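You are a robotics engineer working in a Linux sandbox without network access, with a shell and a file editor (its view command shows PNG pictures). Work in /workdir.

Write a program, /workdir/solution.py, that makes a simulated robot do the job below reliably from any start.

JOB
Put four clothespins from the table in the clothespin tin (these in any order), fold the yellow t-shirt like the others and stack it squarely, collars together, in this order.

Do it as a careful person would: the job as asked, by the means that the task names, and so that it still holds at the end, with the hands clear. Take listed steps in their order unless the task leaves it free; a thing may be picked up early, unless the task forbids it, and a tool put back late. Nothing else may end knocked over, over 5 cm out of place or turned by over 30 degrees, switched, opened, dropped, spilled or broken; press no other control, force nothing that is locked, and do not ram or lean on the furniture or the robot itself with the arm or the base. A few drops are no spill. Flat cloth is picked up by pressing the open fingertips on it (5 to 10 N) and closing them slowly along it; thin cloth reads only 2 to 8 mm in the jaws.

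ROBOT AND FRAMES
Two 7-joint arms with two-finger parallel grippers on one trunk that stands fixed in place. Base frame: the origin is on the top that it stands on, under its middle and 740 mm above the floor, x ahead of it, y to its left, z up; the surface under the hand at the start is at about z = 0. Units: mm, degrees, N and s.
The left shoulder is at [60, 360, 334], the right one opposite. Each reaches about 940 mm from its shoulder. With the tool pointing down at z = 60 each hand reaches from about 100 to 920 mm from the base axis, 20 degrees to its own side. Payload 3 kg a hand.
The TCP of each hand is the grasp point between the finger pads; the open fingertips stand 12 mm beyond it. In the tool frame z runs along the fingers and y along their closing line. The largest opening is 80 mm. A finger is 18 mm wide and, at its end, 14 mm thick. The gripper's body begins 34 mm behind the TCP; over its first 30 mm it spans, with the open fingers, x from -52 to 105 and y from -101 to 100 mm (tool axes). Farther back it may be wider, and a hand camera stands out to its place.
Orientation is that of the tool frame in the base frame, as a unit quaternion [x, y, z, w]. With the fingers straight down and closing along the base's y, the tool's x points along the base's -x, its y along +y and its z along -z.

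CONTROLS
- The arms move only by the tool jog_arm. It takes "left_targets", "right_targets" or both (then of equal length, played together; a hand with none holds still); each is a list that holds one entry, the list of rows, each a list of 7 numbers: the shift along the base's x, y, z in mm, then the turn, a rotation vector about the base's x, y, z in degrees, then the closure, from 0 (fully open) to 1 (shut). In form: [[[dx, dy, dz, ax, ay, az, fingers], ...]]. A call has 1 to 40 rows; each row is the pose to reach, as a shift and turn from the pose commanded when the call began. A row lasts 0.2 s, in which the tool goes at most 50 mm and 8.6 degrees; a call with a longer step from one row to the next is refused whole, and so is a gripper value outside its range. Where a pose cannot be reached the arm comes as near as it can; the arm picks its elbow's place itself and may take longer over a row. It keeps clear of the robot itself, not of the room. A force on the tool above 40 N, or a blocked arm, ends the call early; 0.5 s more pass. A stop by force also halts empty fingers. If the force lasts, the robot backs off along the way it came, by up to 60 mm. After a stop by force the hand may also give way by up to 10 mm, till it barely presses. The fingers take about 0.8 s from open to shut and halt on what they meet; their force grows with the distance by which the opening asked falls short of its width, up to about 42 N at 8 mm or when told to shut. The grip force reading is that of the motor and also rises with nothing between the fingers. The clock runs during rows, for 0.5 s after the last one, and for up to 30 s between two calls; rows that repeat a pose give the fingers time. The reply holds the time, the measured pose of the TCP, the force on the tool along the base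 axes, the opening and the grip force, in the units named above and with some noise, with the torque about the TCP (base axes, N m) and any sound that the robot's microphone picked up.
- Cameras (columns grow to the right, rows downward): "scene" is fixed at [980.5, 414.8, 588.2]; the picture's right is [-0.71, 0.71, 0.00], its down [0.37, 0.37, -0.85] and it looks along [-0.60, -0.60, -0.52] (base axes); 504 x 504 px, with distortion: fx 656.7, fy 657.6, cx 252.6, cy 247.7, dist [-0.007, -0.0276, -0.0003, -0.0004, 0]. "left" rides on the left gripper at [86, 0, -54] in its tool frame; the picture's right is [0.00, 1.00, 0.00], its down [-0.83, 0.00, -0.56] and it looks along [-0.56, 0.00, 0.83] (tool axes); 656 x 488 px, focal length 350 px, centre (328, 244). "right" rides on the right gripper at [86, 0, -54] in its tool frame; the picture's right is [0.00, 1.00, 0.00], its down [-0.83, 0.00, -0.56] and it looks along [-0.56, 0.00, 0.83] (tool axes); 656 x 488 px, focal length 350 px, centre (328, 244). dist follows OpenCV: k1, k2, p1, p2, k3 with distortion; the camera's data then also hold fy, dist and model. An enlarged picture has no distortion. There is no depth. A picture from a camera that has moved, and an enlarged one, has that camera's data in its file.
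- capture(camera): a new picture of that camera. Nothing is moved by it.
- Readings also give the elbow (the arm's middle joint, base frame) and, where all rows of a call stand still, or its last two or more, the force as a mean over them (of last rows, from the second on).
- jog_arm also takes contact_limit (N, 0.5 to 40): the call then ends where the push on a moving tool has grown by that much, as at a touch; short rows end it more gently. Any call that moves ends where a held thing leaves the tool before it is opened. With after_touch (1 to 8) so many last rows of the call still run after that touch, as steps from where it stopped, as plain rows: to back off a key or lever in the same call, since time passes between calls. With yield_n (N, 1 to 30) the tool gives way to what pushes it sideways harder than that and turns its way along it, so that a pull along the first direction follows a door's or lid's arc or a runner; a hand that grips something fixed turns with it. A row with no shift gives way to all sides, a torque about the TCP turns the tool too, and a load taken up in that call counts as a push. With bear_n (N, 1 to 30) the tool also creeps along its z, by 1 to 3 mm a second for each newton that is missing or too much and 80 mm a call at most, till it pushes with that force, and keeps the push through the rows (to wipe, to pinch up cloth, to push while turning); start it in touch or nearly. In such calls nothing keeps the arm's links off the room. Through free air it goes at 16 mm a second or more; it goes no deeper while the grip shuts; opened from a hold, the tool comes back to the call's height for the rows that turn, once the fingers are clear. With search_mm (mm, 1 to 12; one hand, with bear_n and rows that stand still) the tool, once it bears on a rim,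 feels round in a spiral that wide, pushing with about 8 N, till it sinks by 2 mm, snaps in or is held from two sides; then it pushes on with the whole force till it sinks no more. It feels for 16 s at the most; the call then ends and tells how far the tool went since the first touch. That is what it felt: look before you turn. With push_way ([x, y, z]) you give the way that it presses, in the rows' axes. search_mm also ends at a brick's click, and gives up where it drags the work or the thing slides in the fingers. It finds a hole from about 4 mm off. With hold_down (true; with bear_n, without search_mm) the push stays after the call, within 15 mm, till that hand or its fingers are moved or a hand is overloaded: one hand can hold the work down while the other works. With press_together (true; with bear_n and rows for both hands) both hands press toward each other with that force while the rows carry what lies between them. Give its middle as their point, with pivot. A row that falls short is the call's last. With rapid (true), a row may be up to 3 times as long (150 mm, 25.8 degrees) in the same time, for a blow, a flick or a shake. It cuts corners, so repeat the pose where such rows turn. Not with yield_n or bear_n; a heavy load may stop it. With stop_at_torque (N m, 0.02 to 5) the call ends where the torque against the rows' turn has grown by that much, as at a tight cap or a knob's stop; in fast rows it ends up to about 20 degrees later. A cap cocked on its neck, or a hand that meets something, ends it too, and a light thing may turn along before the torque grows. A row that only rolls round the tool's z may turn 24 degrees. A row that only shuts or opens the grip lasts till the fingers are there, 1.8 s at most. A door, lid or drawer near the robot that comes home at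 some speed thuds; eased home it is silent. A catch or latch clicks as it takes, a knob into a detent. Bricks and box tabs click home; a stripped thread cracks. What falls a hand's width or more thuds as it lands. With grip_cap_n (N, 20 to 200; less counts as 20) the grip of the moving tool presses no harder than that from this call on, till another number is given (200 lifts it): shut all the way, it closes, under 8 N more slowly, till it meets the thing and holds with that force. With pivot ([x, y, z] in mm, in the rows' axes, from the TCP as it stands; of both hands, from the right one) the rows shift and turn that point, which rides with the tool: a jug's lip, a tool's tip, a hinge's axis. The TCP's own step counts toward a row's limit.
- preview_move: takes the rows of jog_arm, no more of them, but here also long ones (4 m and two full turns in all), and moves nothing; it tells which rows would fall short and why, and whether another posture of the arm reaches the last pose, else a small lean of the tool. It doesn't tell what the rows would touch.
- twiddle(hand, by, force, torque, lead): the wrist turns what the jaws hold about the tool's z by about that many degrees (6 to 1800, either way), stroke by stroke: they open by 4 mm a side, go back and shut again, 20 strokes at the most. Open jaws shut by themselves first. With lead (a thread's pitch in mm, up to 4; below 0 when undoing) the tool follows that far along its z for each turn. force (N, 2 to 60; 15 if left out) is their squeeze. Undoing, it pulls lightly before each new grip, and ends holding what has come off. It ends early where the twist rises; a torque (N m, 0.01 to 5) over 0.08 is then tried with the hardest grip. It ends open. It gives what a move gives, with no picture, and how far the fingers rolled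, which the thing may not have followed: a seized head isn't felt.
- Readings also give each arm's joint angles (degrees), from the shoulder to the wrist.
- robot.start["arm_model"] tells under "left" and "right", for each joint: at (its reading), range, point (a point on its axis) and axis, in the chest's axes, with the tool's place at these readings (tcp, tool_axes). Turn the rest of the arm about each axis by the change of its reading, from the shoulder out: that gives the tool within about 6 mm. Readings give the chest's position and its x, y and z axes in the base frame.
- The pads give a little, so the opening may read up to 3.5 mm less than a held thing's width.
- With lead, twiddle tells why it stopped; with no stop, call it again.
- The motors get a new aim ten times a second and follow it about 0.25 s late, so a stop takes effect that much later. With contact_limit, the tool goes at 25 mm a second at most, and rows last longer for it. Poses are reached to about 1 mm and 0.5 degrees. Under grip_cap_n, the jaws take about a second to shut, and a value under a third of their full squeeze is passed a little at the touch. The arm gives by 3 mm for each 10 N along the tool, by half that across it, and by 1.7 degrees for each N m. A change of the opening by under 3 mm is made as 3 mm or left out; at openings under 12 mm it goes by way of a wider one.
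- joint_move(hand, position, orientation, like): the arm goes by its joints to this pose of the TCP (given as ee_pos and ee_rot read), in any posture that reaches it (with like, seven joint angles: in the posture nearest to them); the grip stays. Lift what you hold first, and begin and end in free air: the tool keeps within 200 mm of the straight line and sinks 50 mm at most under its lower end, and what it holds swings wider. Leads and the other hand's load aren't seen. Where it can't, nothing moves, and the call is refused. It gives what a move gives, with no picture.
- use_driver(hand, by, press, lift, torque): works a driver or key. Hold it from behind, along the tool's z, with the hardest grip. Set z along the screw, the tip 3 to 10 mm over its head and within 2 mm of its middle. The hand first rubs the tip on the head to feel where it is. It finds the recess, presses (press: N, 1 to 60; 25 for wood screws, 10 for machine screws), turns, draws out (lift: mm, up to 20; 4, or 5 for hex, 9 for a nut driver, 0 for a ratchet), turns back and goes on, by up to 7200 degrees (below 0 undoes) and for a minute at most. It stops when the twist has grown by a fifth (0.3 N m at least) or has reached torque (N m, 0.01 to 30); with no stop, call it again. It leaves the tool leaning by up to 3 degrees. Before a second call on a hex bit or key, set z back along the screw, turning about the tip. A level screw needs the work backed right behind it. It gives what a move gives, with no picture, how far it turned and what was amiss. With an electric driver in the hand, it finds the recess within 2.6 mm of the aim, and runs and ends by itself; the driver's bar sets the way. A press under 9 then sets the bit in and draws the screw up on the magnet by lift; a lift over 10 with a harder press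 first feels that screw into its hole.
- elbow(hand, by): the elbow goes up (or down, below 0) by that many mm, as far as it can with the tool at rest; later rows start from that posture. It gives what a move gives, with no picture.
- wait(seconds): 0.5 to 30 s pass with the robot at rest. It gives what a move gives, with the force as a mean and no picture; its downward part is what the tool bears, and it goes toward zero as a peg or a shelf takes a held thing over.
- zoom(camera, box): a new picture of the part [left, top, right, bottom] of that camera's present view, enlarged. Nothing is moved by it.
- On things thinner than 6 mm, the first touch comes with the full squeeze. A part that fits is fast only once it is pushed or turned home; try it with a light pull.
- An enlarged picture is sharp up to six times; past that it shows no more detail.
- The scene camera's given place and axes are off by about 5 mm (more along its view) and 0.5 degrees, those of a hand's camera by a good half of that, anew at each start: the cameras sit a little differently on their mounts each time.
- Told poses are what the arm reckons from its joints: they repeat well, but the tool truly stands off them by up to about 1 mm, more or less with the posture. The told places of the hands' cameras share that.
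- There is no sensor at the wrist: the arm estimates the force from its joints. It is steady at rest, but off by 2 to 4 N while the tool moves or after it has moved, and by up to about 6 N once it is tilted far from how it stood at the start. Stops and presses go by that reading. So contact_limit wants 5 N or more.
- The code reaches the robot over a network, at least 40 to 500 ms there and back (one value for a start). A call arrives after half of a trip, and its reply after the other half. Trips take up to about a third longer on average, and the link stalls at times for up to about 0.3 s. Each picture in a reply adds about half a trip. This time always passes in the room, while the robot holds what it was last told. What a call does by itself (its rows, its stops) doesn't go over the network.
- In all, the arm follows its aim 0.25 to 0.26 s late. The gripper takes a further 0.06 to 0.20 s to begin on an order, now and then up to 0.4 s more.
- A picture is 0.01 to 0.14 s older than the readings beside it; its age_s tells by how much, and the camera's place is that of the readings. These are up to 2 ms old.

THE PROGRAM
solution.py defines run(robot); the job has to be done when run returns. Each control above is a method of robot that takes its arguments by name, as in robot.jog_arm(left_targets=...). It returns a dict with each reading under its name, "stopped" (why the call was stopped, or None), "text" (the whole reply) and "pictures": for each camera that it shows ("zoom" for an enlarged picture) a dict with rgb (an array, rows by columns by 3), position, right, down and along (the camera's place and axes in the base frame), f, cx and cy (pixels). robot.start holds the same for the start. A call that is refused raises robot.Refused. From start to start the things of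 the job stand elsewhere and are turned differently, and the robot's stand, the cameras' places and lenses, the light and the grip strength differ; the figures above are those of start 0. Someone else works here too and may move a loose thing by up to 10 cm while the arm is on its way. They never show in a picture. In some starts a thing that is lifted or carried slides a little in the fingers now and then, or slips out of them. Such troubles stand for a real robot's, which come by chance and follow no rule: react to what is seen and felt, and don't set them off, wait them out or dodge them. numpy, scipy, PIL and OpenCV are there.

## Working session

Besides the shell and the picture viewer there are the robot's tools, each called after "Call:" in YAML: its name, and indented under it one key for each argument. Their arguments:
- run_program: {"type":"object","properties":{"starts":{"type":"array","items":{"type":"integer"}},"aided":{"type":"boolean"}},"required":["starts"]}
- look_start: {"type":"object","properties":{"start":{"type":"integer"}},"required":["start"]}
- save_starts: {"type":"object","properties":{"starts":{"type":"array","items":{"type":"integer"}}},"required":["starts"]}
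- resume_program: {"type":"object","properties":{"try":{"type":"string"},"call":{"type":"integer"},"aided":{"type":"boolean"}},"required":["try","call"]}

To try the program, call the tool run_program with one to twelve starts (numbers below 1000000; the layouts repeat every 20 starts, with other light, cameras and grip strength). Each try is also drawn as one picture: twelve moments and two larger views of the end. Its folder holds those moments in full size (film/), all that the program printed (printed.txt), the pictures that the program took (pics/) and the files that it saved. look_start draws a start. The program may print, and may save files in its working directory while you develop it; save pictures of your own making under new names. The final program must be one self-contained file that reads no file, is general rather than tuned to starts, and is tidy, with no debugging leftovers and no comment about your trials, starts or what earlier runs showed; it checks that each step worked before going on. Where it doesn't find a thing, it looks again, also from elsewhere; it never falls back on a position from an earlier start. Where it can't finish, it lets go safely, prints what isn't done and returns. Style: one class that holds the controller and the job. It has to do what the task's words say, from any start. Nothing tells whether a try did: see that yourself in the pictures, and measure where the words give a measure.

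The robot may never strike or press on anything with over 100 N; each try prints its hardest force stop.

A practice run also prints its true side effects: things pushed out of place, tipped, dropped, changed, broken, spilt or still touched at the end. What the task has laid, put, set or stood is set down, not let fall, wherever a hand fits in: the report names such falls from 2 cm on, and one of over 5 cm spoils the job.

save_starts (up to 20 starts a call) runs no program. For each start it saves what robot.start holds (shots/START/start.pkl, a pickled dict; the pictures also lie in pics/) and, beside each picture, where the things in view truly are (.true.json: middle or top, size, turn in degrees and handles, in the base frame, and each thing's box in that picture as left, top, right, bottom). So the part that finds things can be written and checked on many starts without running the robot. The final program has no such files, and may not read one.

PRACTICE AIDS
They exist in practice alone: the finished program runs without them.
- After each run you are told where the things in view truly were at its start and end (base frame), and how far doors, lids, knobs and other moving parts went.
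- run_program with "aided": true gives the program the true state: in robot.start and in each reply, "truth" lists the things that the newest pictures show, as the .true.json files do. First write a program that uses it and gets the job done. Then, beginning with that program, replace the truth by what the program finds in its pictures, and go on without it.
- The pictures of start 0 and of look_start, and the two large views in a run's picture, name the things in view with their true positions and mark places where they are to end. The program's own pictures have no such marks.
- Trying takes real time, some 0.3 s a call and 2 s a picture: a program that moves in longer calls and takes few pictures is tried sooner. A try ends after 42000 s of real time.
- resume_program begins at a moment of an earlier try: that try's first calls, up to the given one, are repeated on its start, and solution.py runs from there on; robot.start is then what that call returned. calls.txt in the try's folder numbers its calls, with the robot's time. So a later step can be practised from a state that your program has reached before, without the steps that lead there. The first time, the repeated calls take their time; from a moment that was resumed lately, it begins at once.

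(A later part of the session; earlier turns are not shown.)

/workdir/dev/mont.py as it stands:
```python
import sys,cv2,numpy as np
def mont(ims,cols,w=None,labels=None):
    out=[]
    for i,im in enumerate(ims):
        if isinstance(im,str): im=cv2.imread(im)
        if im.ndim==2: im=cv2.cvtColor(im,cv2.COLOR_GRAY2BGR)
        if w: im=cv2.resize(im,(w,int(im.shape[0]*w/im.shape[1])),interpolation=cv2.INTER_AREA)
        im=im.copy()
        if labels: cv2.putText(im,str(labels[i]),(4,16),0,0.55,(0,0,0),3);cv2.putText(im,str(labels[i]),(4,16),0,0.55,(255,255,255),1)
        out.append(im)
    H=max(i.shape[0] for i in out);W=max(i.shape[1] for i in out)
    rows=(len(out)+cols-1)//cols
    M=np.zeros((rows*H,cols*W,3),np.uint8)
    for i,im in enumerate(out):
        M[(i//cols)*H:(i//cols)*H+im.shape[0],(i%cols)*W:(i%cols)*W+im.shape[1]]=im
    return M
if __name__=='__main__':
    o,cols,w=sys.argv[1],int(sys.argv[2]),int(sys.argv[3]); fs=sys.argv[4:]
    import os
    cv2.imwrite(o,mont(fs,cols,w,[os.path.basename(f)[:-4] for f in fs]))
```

View /tmp/a.png

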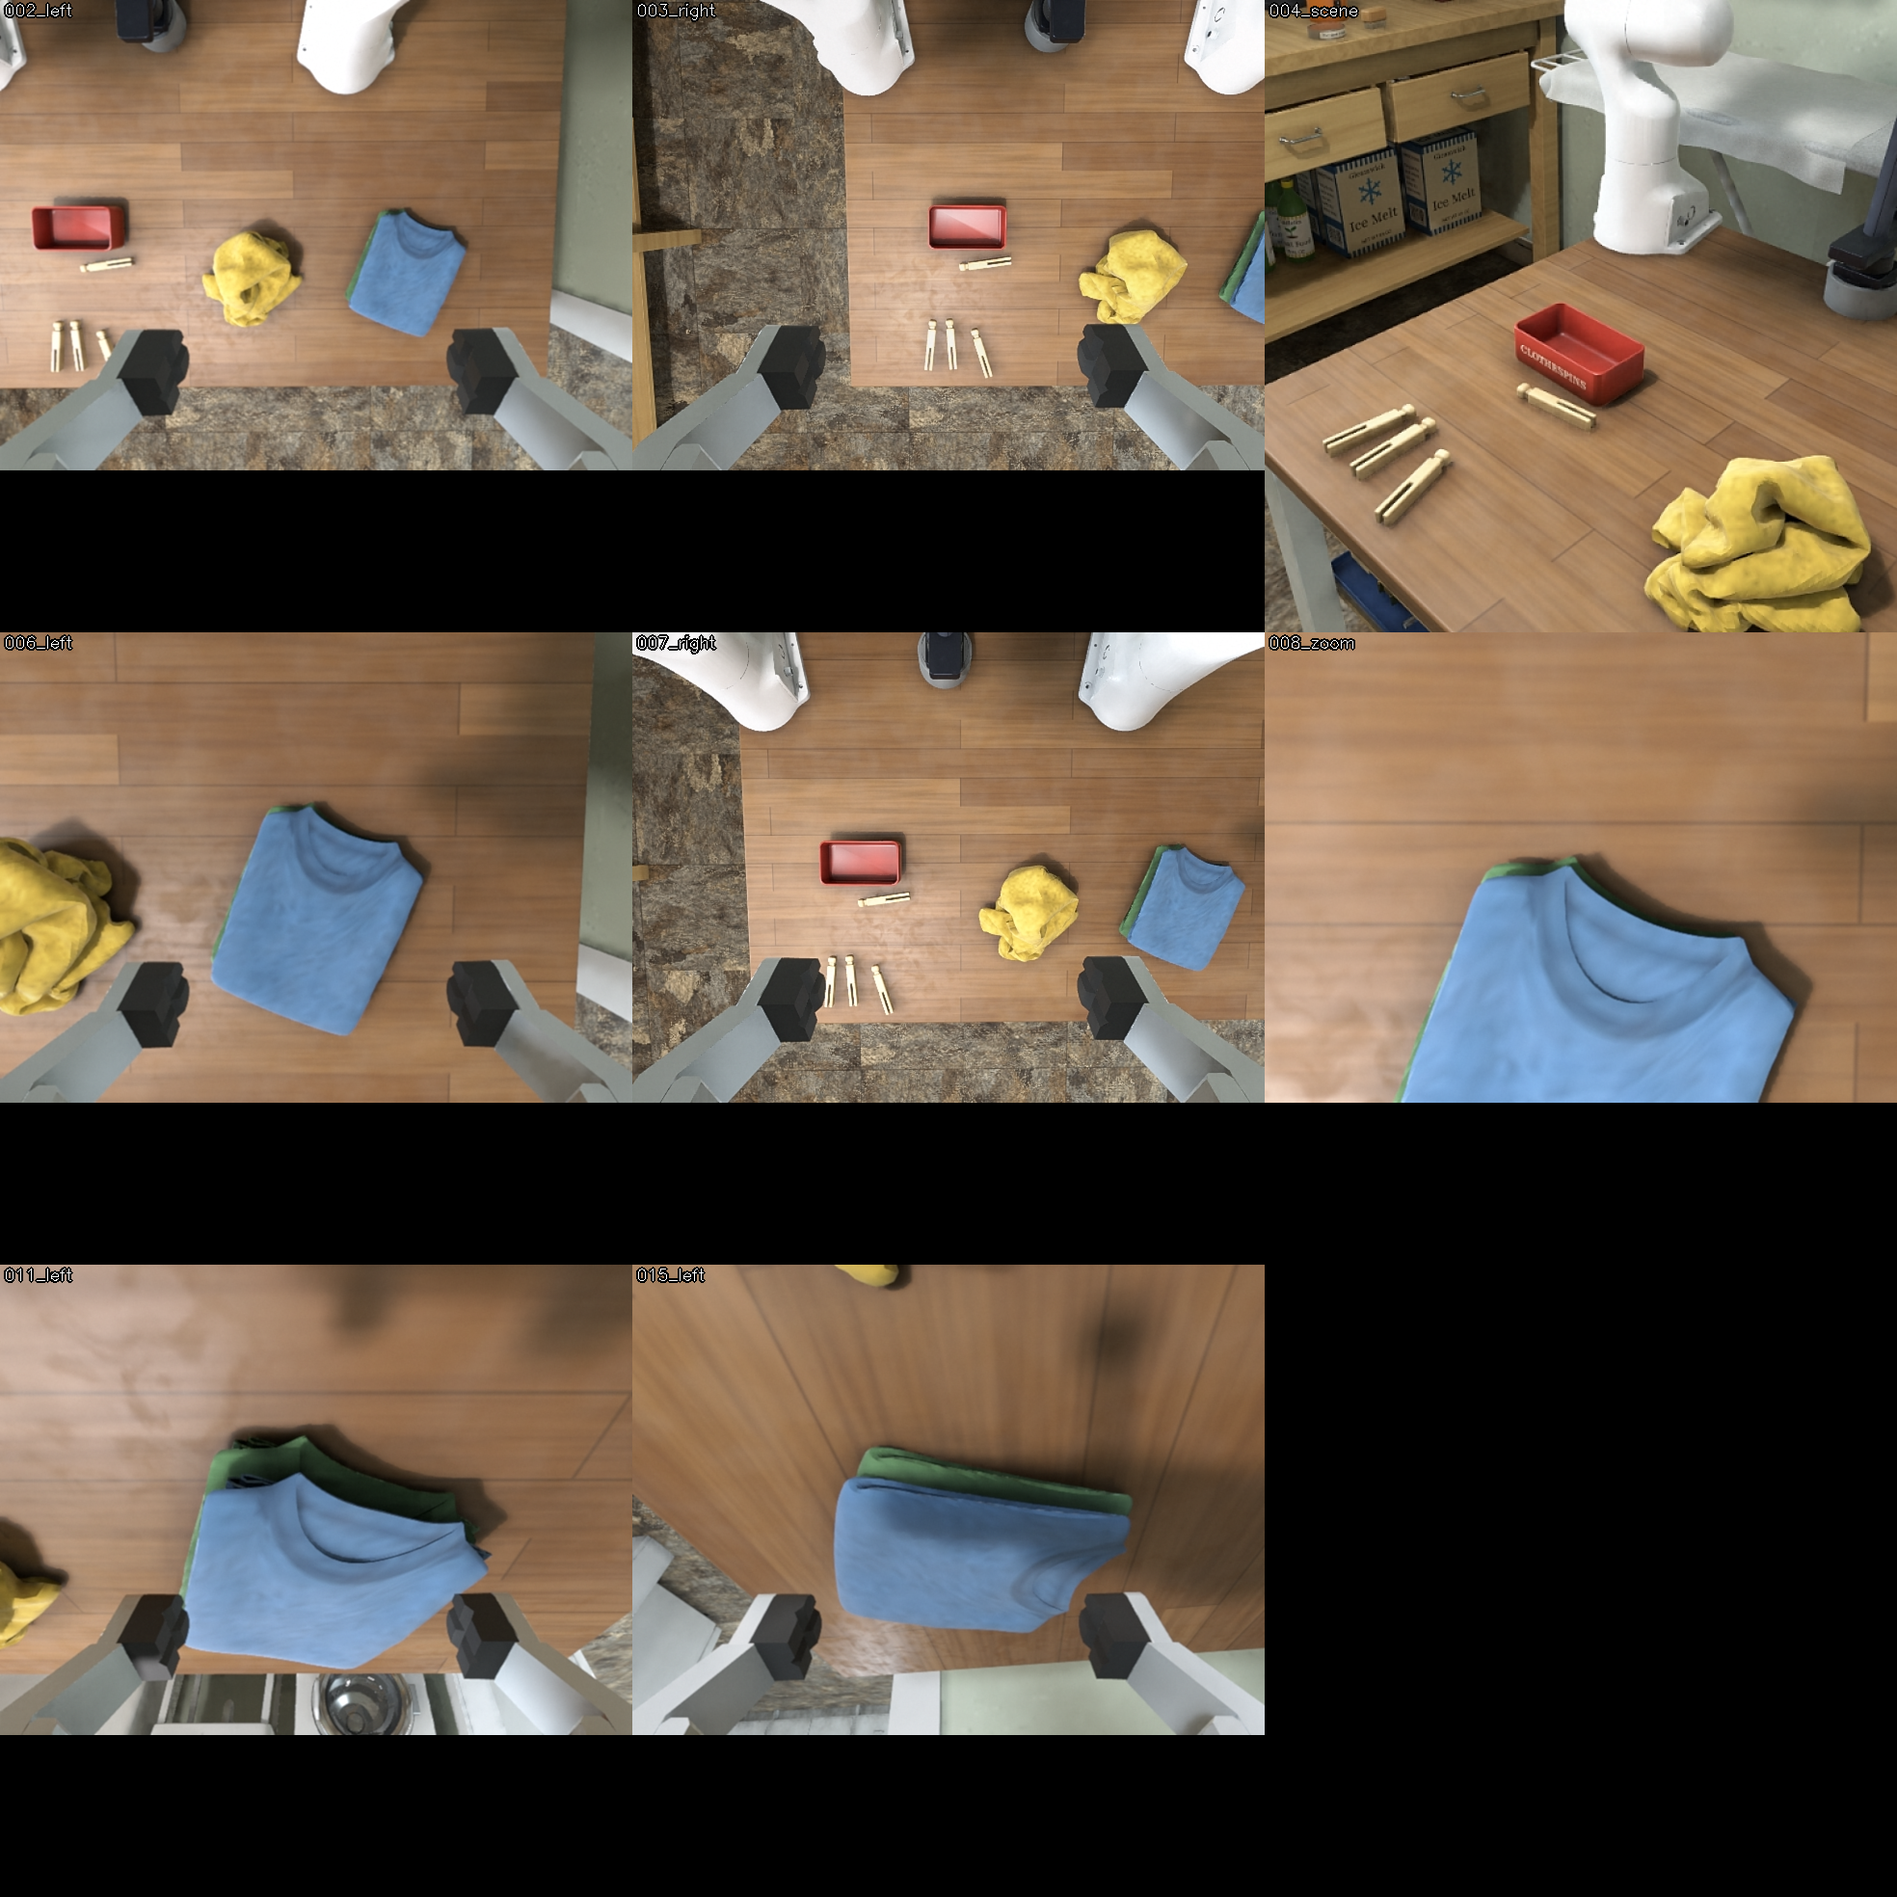

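View /workdir/runs/003_start0/film.png

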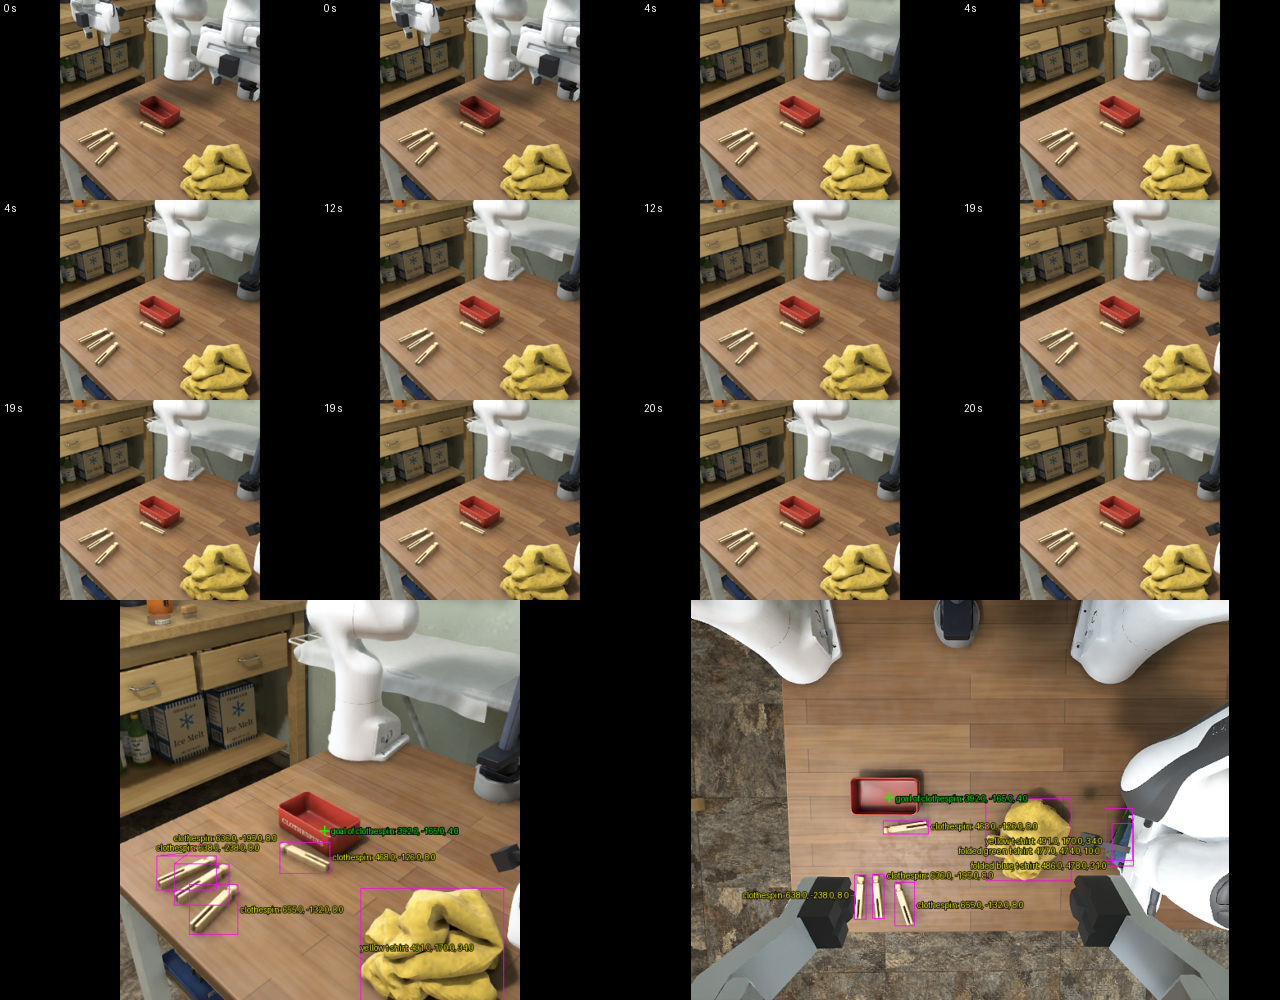

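Call:
run_program:
  starts: [0,1,3]
  aided: true

```text
start 0: the program ran to its end; ended at 37 s after 17 calls; force stops 0; side effects: apple tee is still touched; picture: runs/004_start0/film.png
truly, at the start (base frame, mm): clothespin middle [655.0, -132.0, 8.0], turned 17.0 degrees; clothespin middle [638.0, -238.0, 8.0], turned -6.0 degrees; clothespin middle [636.0, -195.0, 8.0], turned 4.0 degrees; clothespin middle [468.0, -126.0, 8.0], turned 98.0 degrees; yellow t-shirt middle [491.0, 170.0, 34.0], its own corners (two of the hem, then the upper outer ends) [[499.0, 208.0, 2.0], [512.0, 151.0, 2.0], [503.0, 71.0, 1.0], [435.0, 207.0, 1.0]], the middle of its top edge [492.0, 132.0, 54.0], 18% lying open; clothespin tin middle [392.0, -165.0, 25.0], turned 89.0 degrees; folded blue t-shirt middle [486.0, 478.0, 31.0], turned 67.0 degrees; folded green t-shirt middle [477.0, 474.0, 10.0], turned 65.0 degrees
truly, at the end (base frame, mm): clothespin middle [655.0, -132.0, 8.0], turned 17.0 degrees; clothespin middle [638.0, -238.0, 8.0], turned -6.0 degrees; clothespin middle [636.0, -195.0, 8.0], turned 4.0 degrees; clothespin middle [468.0, -126.0, 8.0], turned 98.0 degrees; yellow t-shirt middle [468.0, -18.0, 467.0], its own corners (two of the hem, then the upper outer ends) [[462.0, -40.0, 706.0], [460.0, -115.0, 527.0], [429.0, -66.0, 290.0], [526.0, -5.0, 403.0]], the middle of its top edge [481.0, 69.0, 289.0], 11% lying open
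#1 10r t=2.7 real 33  l [495. 170.  70.] w80.0 F[ 1. -1.  2.] r [ 480. -200.  401.] w80.0 F[-0. -0.  2.]
#2 4r t=6.4 real 144  l [495. 170.  70.] w5.0 F[ 1. -1.  0.]
#3 14r t=10.1 real 141  l [450. 120. 721.] w5.0 F[3. 0. 0.] r [ 490. -258.  461.] w80.0 F[ 0. -2.  0.]
#4 look right own [[440, 185, 388], [394, 125, 435], [472, 96, 566], [362, 120, 513]] neck [458.0, 110.0, 666.0] open 0.12
#5 6r t=13.4 real 90  r [537. -69. 292.] w80.0 F[-1. -3. -1.]
#6 look right own [[436, 184, 387], [391, 124, 435], [472, 96, 565], [361, 117, 513]] neck [458.0, 110.0, 665.0] open 0.11
#7 6r t=16.8 real 79  r [379. -72. 291.] w80.0 F[ 0. -3.  3.]
#8 look right own [[435, 184, 387], [390, 124, 435], [472, 96, 565], [361, 117, 513]] neck [458.0, 110.0, 665.0] open 0.11
tip [436. 157. 391.] [7, 7]
#9 8r t=20.6 real 99  r [437. 158. 409.] w80.0 F[-1. -2.  3.]
#10 look right own [[438, 208, 390], [403, 156, 436], [473, 108, 564], [367, 122, 511]] neck [458.0, 113.0, 665.0] open 0.13
#11 4r t=25.0 real 129  r [437. 158. 409.] w1.6 F[-1. -2.  3.]
#12 look right own [[426, 208, 390], [403, 157, 436], [473, 109, 563], [367, 120, 511]] neck [458.0, 113.0, 665.0] open 0.12
#13 29r t=33.0 real 232  l [490. 287. 461.] w80.0 F[-1.  1. -0.] r [450. -20. 760.] w0.8 F[-1.  2.  2.]
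#14 look left own [[461, -40, 705], [454, -115, 527], [426, -64, 290], [526, -8, 403]] neck [486.0, 69.0, 289.0] open 0.12
#15 look scene own [[460, -40, 705], [450, -115, 527], [425, -62, 290], [529, -14, 403]] neck [496.0, 65.0, 289.0] open 0.12
#17 look left own [[462, -40, 706], [462, -115, 527], [432, -68, 290], [527, -3, 403]] neck [480.0, 69.0, 289.0] open 0.11

start 1: the program ran to its end; ended at 33 s after 17 calls; force stops 0; side effects: none; picture: runs/004_start1/film.png
truly, at the start (base frame, mm): clothespin middle [606.0, -206.0, 8.0], turned -1.0 degrees; pin tin top [383.0, -157.0, 4.0], turned 93.0 degrees; clothespin middle [637.0, -244.0, 8.0], turned 4.0 degrees; clothespin middle [605.0, -65.0, 8.0], turned -11.0 degrees; clothespin middle [506.0, -245.0, 8.0], turned 66.0 degrees; yellow t-shirt middle [501.0, 173.0, 34.0], its own corners (two of the hem, then the upper outer ends) [[432.0, 173.0, 2.0], [489.0, 173.0, 1.0], [530.0, 79.0, 1.0], [442.0, 255.0, 5.0]], the middle of its top edge [592.0, 168.0, 2.0], 21% lying open; clothespin tin middle [383.0, -157.0, 25.0], turned 93.0 degrees
truly, at the end (base frame, mm): clothespin middle [606.0, -206.0, 8.0], turned -1.0 degrees; pin tin top [383.0, -157.0, 4.0], turned 93.0 degrees; clothespin middle [637.0, -244.0, 8.0], turned 4.0 degrees; clothespin middle [605.0, -65.0, 8.0], turned -11.0 degrees; clothespin middle [506.0, -245.0, 8.0], turned 66.0 degrees; yellow t-shirt middle [438.0, 209.0, 19.0], its own corners (two of the hem, then the upper outer ends) [[368.0, 165.0, 2.0], [426.0, 176.0, 1.0], [581.0, 222.0, 1.0], [335.0, 249.0, 2.0]], the middle of its top edge [474.0, 257.0, 2.0], 28% lying open
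#1 10r t=2.6 real 28  l [496. 170.  70.] w80.0 F[-1.  0.  1.] r [ 480. -200.  400.] w80.0 F[-1. -1.  0.]
#2 4r t=8.8 real 253  l [495. 170.  70.] w6.7 F[-0.  0.  0.]
#3 14r t=12.4 real 109  l [450. 120. 721.] w6.7 F[-1.  2. -2.] r [ 490. -258.  461.] w80.0 F[-1.  1.  1.]
#4 look right own [[398, 93, 573], [430, 118, 614], [509, 120, 473], [374, 137, 494]] neck [459.0, 159.0, 519.0] open 0.12
#5 6r t=15.1 real 66  r [538. -68. 292.] w80.0 F[-0.  0.  0.]
#6 look right own [[399, 91, 573], [430, 117, 614], [508, 120, 473], [368, 134, 494]] neck [457.0, 157.0, 519.0] open 0.13
#7 6r t=18.2 real 69  r [379. -73. 291.] w80.0 F[-2.  0.  1.]
#8 look right own [[399, 91, 573], [430, 117, 614], [508, 119, 473], [368, 135, 494]] neck [457.0, 157.0, 519.0] open 0.13
tip [340. 183. 465.] [49, 49]
#9 10r t=21.1 real 73  r [342. 186. 483.] w80.0 F[-1. -1.  0.]
#10 look right own [[402, 95, 571], [431, 119, 614], [507, 117, 473], [387, 184, 497]] neck [460.0, 158.0, 519.0] open 0.13
#11 4r t=23.2 real 45  r [342. 186. 483.] w0.0 F[-1. -1.  0.]
#12 look right own [[399, 94, 572], [431, 119, 614], [508, 120, 473], [360, 185, 503]] neck [460.0, 157.0, 519.0] open 0.14
#13 30r t=31.0 real 120  l [490. 287. 461.] w79.6 F[-1. -1. -1.] r [450. -21. 760.] w0.0 F[ 0. -1.  0.]
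#14 look left own [[368, 165, 2], [426, 176, 1], [581, 222, 1], [335, 249, 2]] neck [474.0, 257.0, 2.0] open 0.28
#15 look scene own [[368, 165, 2], [426, 176, 1], [581, 222, 1], [335, 249, 2]] neck [474.0, 257.0, 2.0] open 0.28
#17 look left own [[368, 165, 2], [426, 176, 1], [581, 222, 1], [335, 249, 2]] neck [474.0, 257.0, 2.0] open 0.28

start 3: the program ran to its end; ended at 36 s after 17 calls; force stops 0; side effects: none; picture: runs/004_start3/film.png
truly, at the start (base frame, mm): clothespin middle [641.0, -240.0, 8.0], turned -7.0 degrees; pin tin top [379.0, -204.0, 4.0], turned 67.0 degrees; clothespin middle [647.0, -148.0, 8.0], turned 12.0 degrees; clothespin middle [630.0, -196.0, 8.0], turned 6.0 degrees; clothespin middle [512.0, -199.0, 8.0], turned 108.0 degrees; yellow t-shirt middle [489.0, 167.0, 34.0], its own corners (two of the hem, then the upper outer ends) [[558.0, 167.0, 2.0], [501.0, 167.0, 1.0], [460.0, 261.0, 1.0], [548.0, 85.0, 5.0]], the middle of its top edge [398.0, 172.0, 2.0], 21% lying open; clothespin tin middle [379.0, -204.0, 25.0], turned 67.0 degrees
truly, at the end (base frame, mm): clothespin middle [641.0, -240.0, 8.0], turned -7.0 degrees; pin tin top [379.0, -204.0, 4.0], turned 67.0 degrees; clothespin middle [647.0, -148.0, 8.0], turned 12.0 degrees; clothespin middle [630.0, -196.0, 8.0], turned 6.0 degrees; clothespin middle [512.0, -199.0, 8.0], turned 108.0 degrees; yellow t-shirt middle [456.0, 209.0, 20.0], its own corners (two of the hem, then the upper outer ends) [[508.0, 264.0, 2.0], [476.0, 246.0, 1.0], [298.0, 215.0, 1.0], [562.0, 148.0, 6.0]], the middle of its top edge [418.0, 168.0, 2.0], 29% lying open
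#1 10r t=2.8 real 36  l [495. 170.  70.] w79.9 F[-1. -2.  0.] r [ 480. -200.  400.] w79.9 F[-0. -3. -2.]
#2 4r t=6.3 real 149  l [495. 170.  70.] w6.4 F[-0. -1.  0.]
#3 14r t=10.2 real 154  l [450. 120. 720.] w6.4 F[-1. -0. -2.] r [ 490. -258.  462.] w79.9 F[-1. -1.  0.]
#4 look right own [[509, 139, 577], [475, 120, 616], [392, 127, 475], [529, 87, 496]] neck [434.0, 89.0, 521.0] open 0.13
#5 6r t=14.0 real 111  r [537. -69. 291.] w79.9 F[-2. -4. -1.]
#6 look right own [[509, 139, 578], [475, 120, 616], [391, 127, 476], [530, 87, 497]] neck [433.0, 89.0, 522.0] open 0.13
#7 6r t=16.9 real 81  r [379. -74. 291.] w79.9 F[ 1. -2.  1.]
#8 look right own [[509, 139, 578], [475, 120, 616], [391, 127, 476], [530, 87, 497]] neck [433.0, 89.0, 522.0] open 0.13
tip [341. 180. 469.] [49, 49]
#9 10r t=20.6 real 110  r [342. 182. 487.] w79.9 F[ 0. -1.  1.]
#10 look right own [[509, 140, 578], [475, 120, 616], [408, 160, 477], [533, 90, 497]] neck [440.0, 92.0, 520.0] open 0.13
#11 4r t=23.6 real 95  r [342. 182. 487.] w0.0 F[ 1. -0.  1.]
#12 look right own [[509, 139, 577], [475, 120, 616], [406, 154, 475], [530, 86, 496]] neck [439.0, 93.0, 520.0] open 0.12
#13 30r t=32.0 real 160  l [490. 288. 461.] w79.9 F[-0. -1. -2.] r [450. -20. 761.] w0.0 F[-1. -0. -1.]
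#14 look left own [[508, 264, 2], [476, 246, 1], [298, 215, 1], [562, 148, 6]] neck [418.0, 168.0, 2.0] open 0.29
#15 look scene own [[508, 264, 2], [476, 246, 1], [298, 215, 1], [562, 148, 6]] neck [418.0, 168.0, 2.0] open 0.29
#17 look left own [[508, 264, 2], [476, 246, 1], [298, 215, 1], [562, 148, 6]] neck [418.0, 168.0, 2.0] open 0.29
```

```bash
cat /tmp/load.txt | awk '{printf $1" "}'
```

```text
0.00 0.00 0.00 0.00 0.00 0.00 0.00 0.00 0.08 0.07 0.06 0.05 0.04 0.03 0.03 0.02 0.02 0.02 0.01 0.01 0.01 0.01 0.00 0.00 0.00 0.00 0.00 0.00 0.00 0.00 0.00 0.00 0.00 0.00 0.00 0.00 0.00 0.00 0.00 0.00 0.00 0.00 0.00 0.00 0.00 0.00 0.00 0.00 0.00 0.00 0.00 0.00 0.08 0.07 0.06 0.05 0.04 0.03 0.03 0.02 
```

```bash
cd /workdir; python3 dev/mont.py /tmp/a.png 3 656 runs/004_start0/pics/0{0[1-9],1*,2*}_{right,left}.png 2>&1 | tail -1;  ls runs/004_start0/pics/ | grep png; python3 dev/mont.py /tmp/a.png 3 600 $(ls runs/004_start0/pics/*.png | grep -v 000_ | grep -v scene | head -6) $(ls runs/004_start1/pics/*.png | grep -v 000_ | head -2)  $(ls runs/004_start1/pics/*scene.png | tail -1)
```

```text
AttributeError: 'NoneType' object has no attribute 'ndim'
000_left.png
000_right.png
000_scene.png
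005_right.png
008_right.png
010_right.png
013_right.png
015_right.png
018_left.png
019_scene.png
021_left.png
```

View /tmp/a.png

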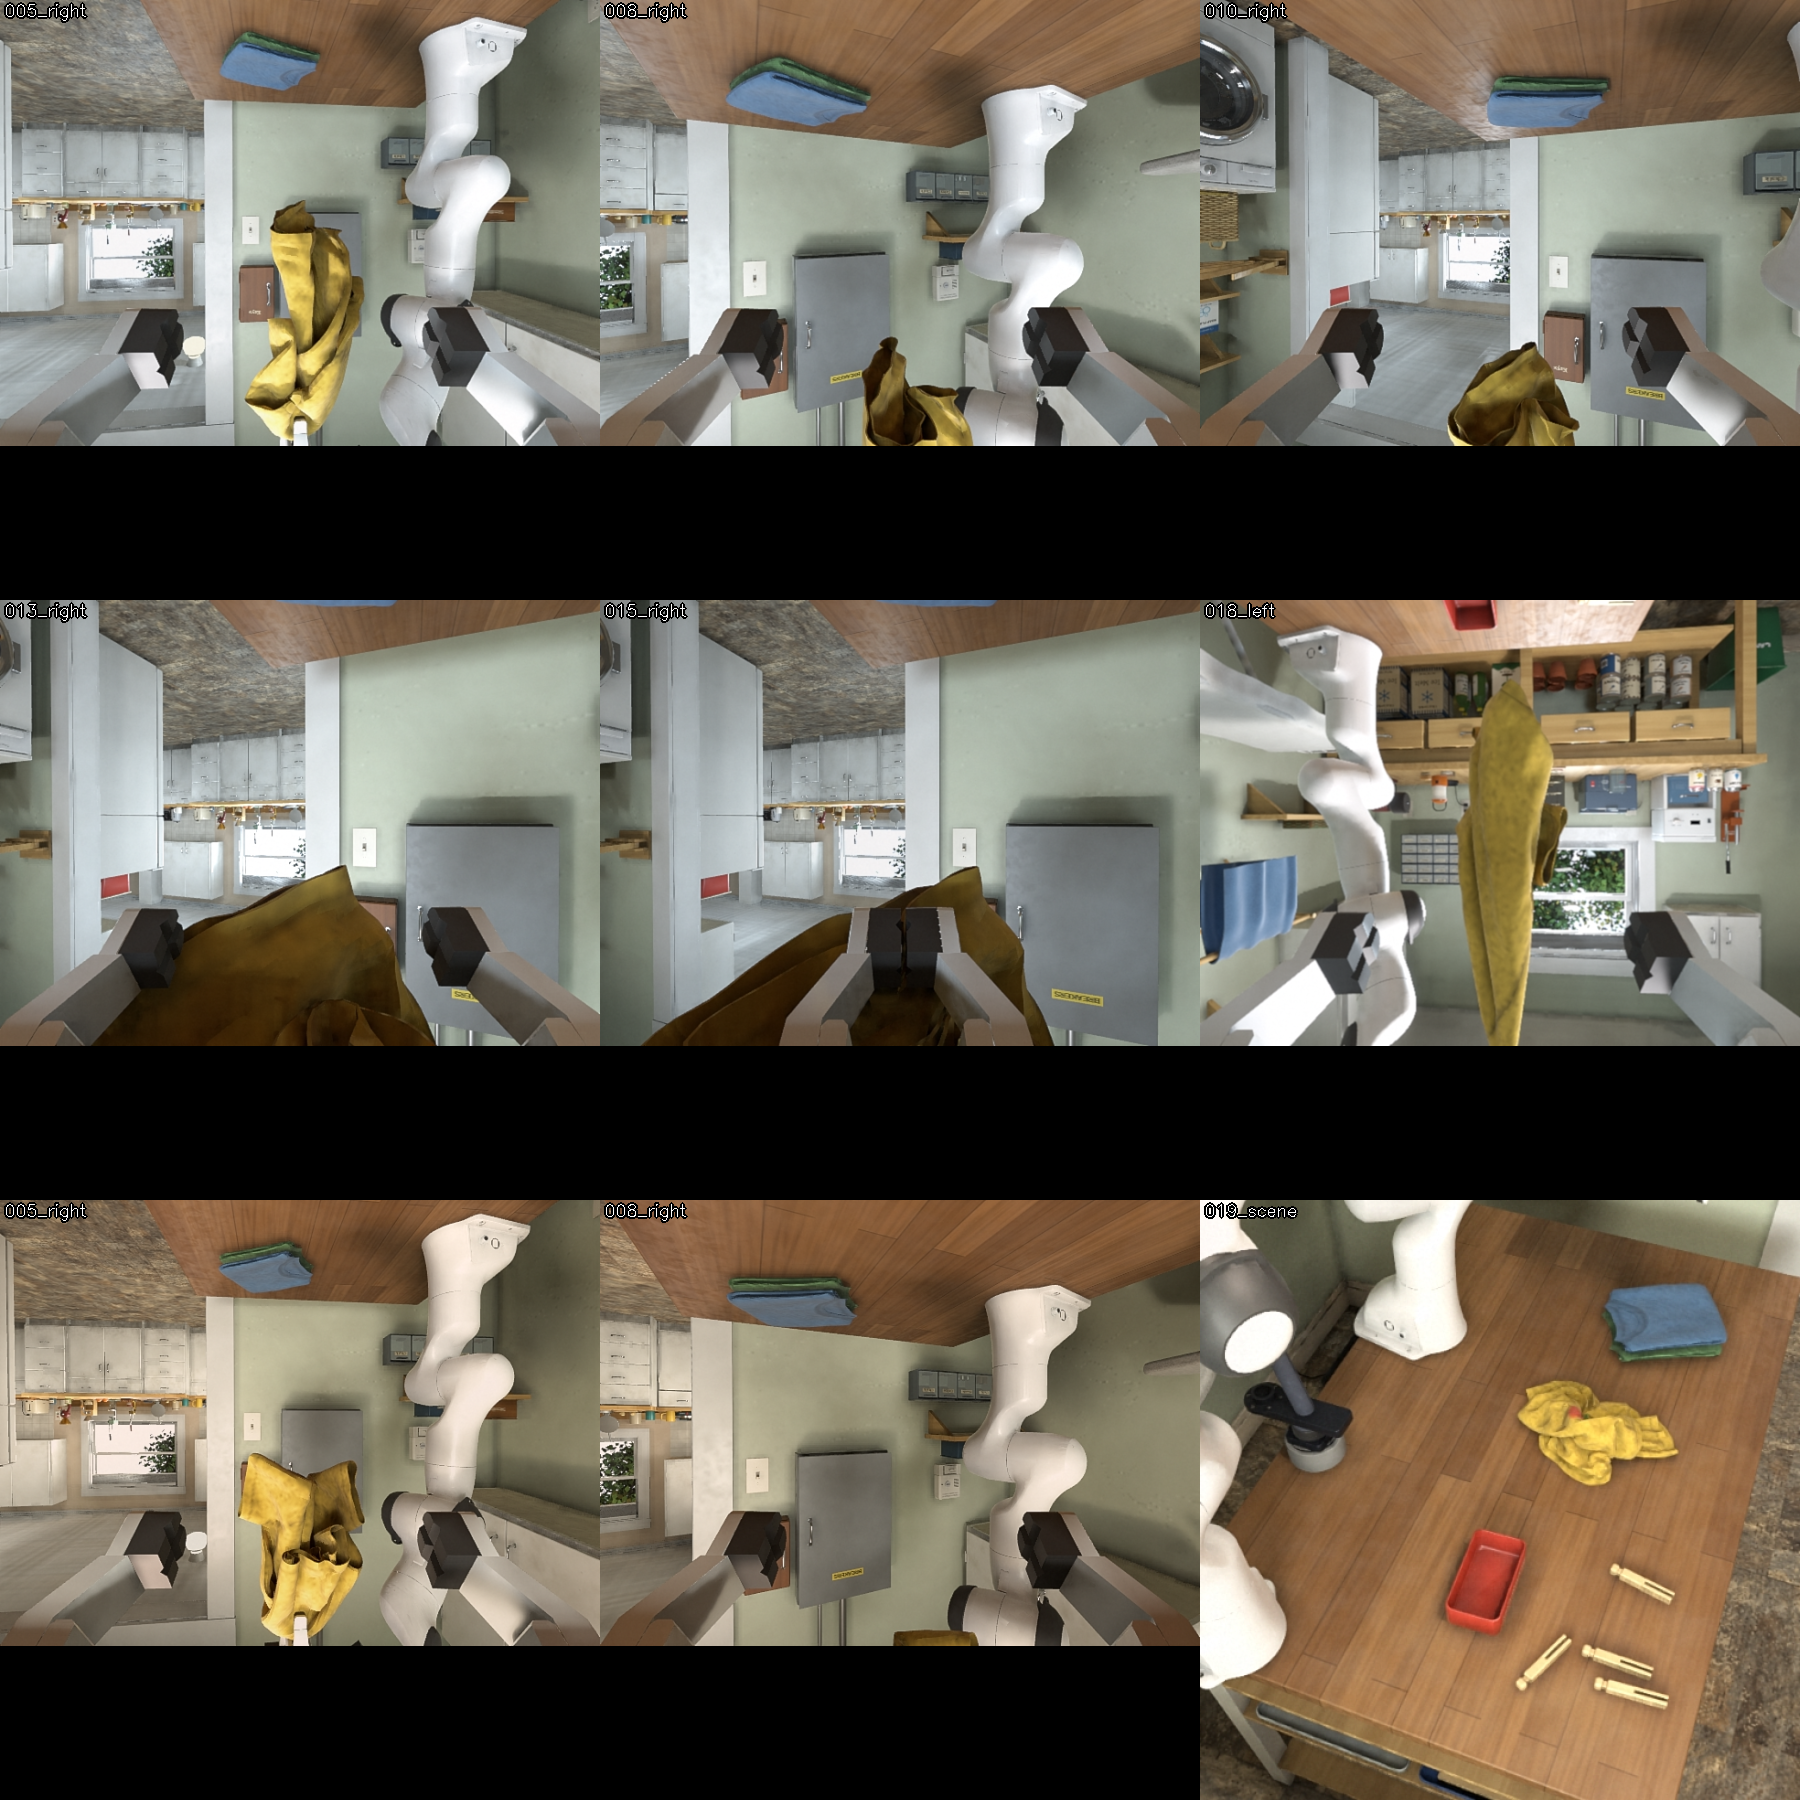

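```bash
cd /workdir
cat >> dev/lib.py <<'E'

def wrap(a,p=360): return (a+p/2)%p-p/2
def closing(dirv,tilt=0):
    """tool down, fingers closing along dirv"""
    return pose(wrap(np.degrees(np.arctan2(dirv[1],dirv[0]))-90,180))
def pinch(c,spots,opening=40,force=7,hover=70,extra=()):
    """spots: hand->(xy,R)"""
    g=1-opening/80
    legs=list(extra)+[{h:(np.r_[p[:2],hover],R,g) for h,(p,R) in spots.items()},{h:(np.r_[p[:2],17],) for h,(p,R) in spots.items()}]
    c.path(legs)
    rows=[[0]*6+[g]]*3+[[0]*6+[1-w/80] for w in (opening*0.68,opening*0.36,0)]
    c.jog(**{h+'_targets':[rows] for h in spots},bear_n=force)
    for h in spots: c.grip[h]=1
    print('   text:',c.last['text'].split('clock')[0][:200], [c.last[h+'_grip_force'] for h in spots])
def table_mask(pic):
    m=yellow(pic['rgb']); v,u=np.nonzero(m); P=on_plane(pic,np.c_[u,v],3)
    bad=(P[:,0]<0)|(P[:,0]>730)|(P[:,1]<-400)|(P[:,1]>720); m[v[bad],u[bad]]=0
    return biggest(m)
E
cat > solution.py <<'E'
import sys; sys.path.insert(0,'/workdir/dev')
from lib import *
def regrasp(c,hold,free,top,low):
    sg=1 if hold=='left' else -1
    a=np.array([300,140-110*sg]); d=unit([1,0.75*sg]); b=a+d*(top-low)*1.08
    Rh=closing([-d[1],d[0]])
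    park=c.cam_pose([330,140-430*sg,480],0,20)
    c.path([{hold:(np.r_[c.pos(hold)[:2],150],),free:(None,None,0)},{hold:(np.r_[a,top],Rh),free:park}],)
    c.path([{hold:(np.r_[b,low],),free:c.cam_pose([400,140-190*sg,520],0,25)}])
    pic=c.look(free); m=table_mask(pic); v,u=np.nonzero(m); P=on_plane(pic,np.c_[u,v],4)[:,:2]
    s=P@d; tip=P[s<s.min()+6].mean(0); near=P[np.linalg.norm(P-tip,axis=1)<45].mean(0); e=unit(near-tip)
    print('tip',tip,'L~',low+np.linalg.norm(b-tip))
    pinch(c,{free:(tip+e*20,closing([-e[1],e[0]]))},opening=46)
    return low+np.linalg.norm(b-tip)
def overview(c):
    c.path([dict(left=(c.pos('left')+[0,0,90],),right=(c.pos('right')+[0,0,90],)),dict(left=c.cam_pose([540,160,600],0,30)+(0,),right=([450,-300,350],pose(0),0))])
    return c.look('left')
def two(c,p,q,dirv,force=7):
    if p[1]<q[1]: p,q=q,p
    R=closing(dirv)
    pinch(c,dict(left=(p,R),right=(q,R)),force=force,extra=[dict(left=(np.r_[p,200],R),right=(np.r_[q,200],R))])
    return np.linalg.norm(p-q)
def run(robot):
    c=C(robot)
    c.path([dict(left=([495,170,170],pose(0),0.5)),dict(left=([495,170,88],)),dict(left=(None,None,1))])
    regrasp(c,'left','right',520,130)
    L=regrasp(c,'right','left',620,240)
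    L=regrasp(c,'left','right',620,300)
    # stretch the diagonal
    c.path([dict(right=(c.pos('right')+[0,0,100],)),dict(left=([400,250,380],pose(90)),right=([400,-150,380],pose(-90)))])
    for i in range(5):
        c.path([dict(left=(c.pos('left')+[0,10,0],),right=(c.pos('right')+[0,-10,0],)),dict(rows=2)])
        f=np.array(c.last['right_wrist_force'])-c.last['left_wrist_force']; print('dist',c.pos('left')[1]-c.pos('right')[1],'f',f[1]/2)
        if f[1]/2>4.5: break
    c.look('scene')
    yl,yr=c.pos('left')[1],c.pos('right')[1]
    c.path([dict(left=([290,yl,330],),right=([290,yr,330],)),dict(left=([660,yl,25],),right=([660,yr,25],),step=35),dict(left=(None,None,0.5),right=(None,None,0.5))])
    overview(c)
    A,B=np.array(c.truth['own_corners'])[:2,:2]; cen=np.array(c.truth['centre'][:2])
    e=unit(B-A); n=np.array([-e[1],e[0]]); n*=np.sign(n@(cen-A))
    w=two(c,A+e*18+n*14,B-e*18+n*14,n); print('hem grip',w)
    c.path([dict(left=(c.pos('left')+[0,0,150],),right=(c.pos('right')+[0,0,150],)),dict(left=([450,140+w/2,540],pose(90)),right=([450,140-w/2,540],pose(-90)))])
    c.look('left')
    for i in range(5):
        c.path([dict(left=(c.pos('left')+[0,7,0],),right=(c.pos('right')+[0,-7,0],)),dict(rows=2)])
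        f=np.array(c.last['right_wrist_force'])-c.last['left_wrist_force']; print('dist',c.pos('left')[1]-c.pos('right')[1],'f',f[1]/2)
        if f[1]/2>4 or c.pos('left')[1]-c.pos('right')[1]>290: break
    c.look('scene')
    yl,yr=c.pos('left')[1],c.pos('right')[1]
    c.path([dict(left=([200,yl-60,500],),right=([200,yr-60,500],)),dict(left=([680,yl,22],),right=([680,yr,22],),step=35),dict(left=(None,None,0.5),right=(None,None,0.5))])
    overview(c)
    robot.zoom(camera='left',box=[130,0,530,330])
E
lscpu | egrep "Model name|Flags" | cut -c1-900
```

```text
bash: lscpu: command not found
```

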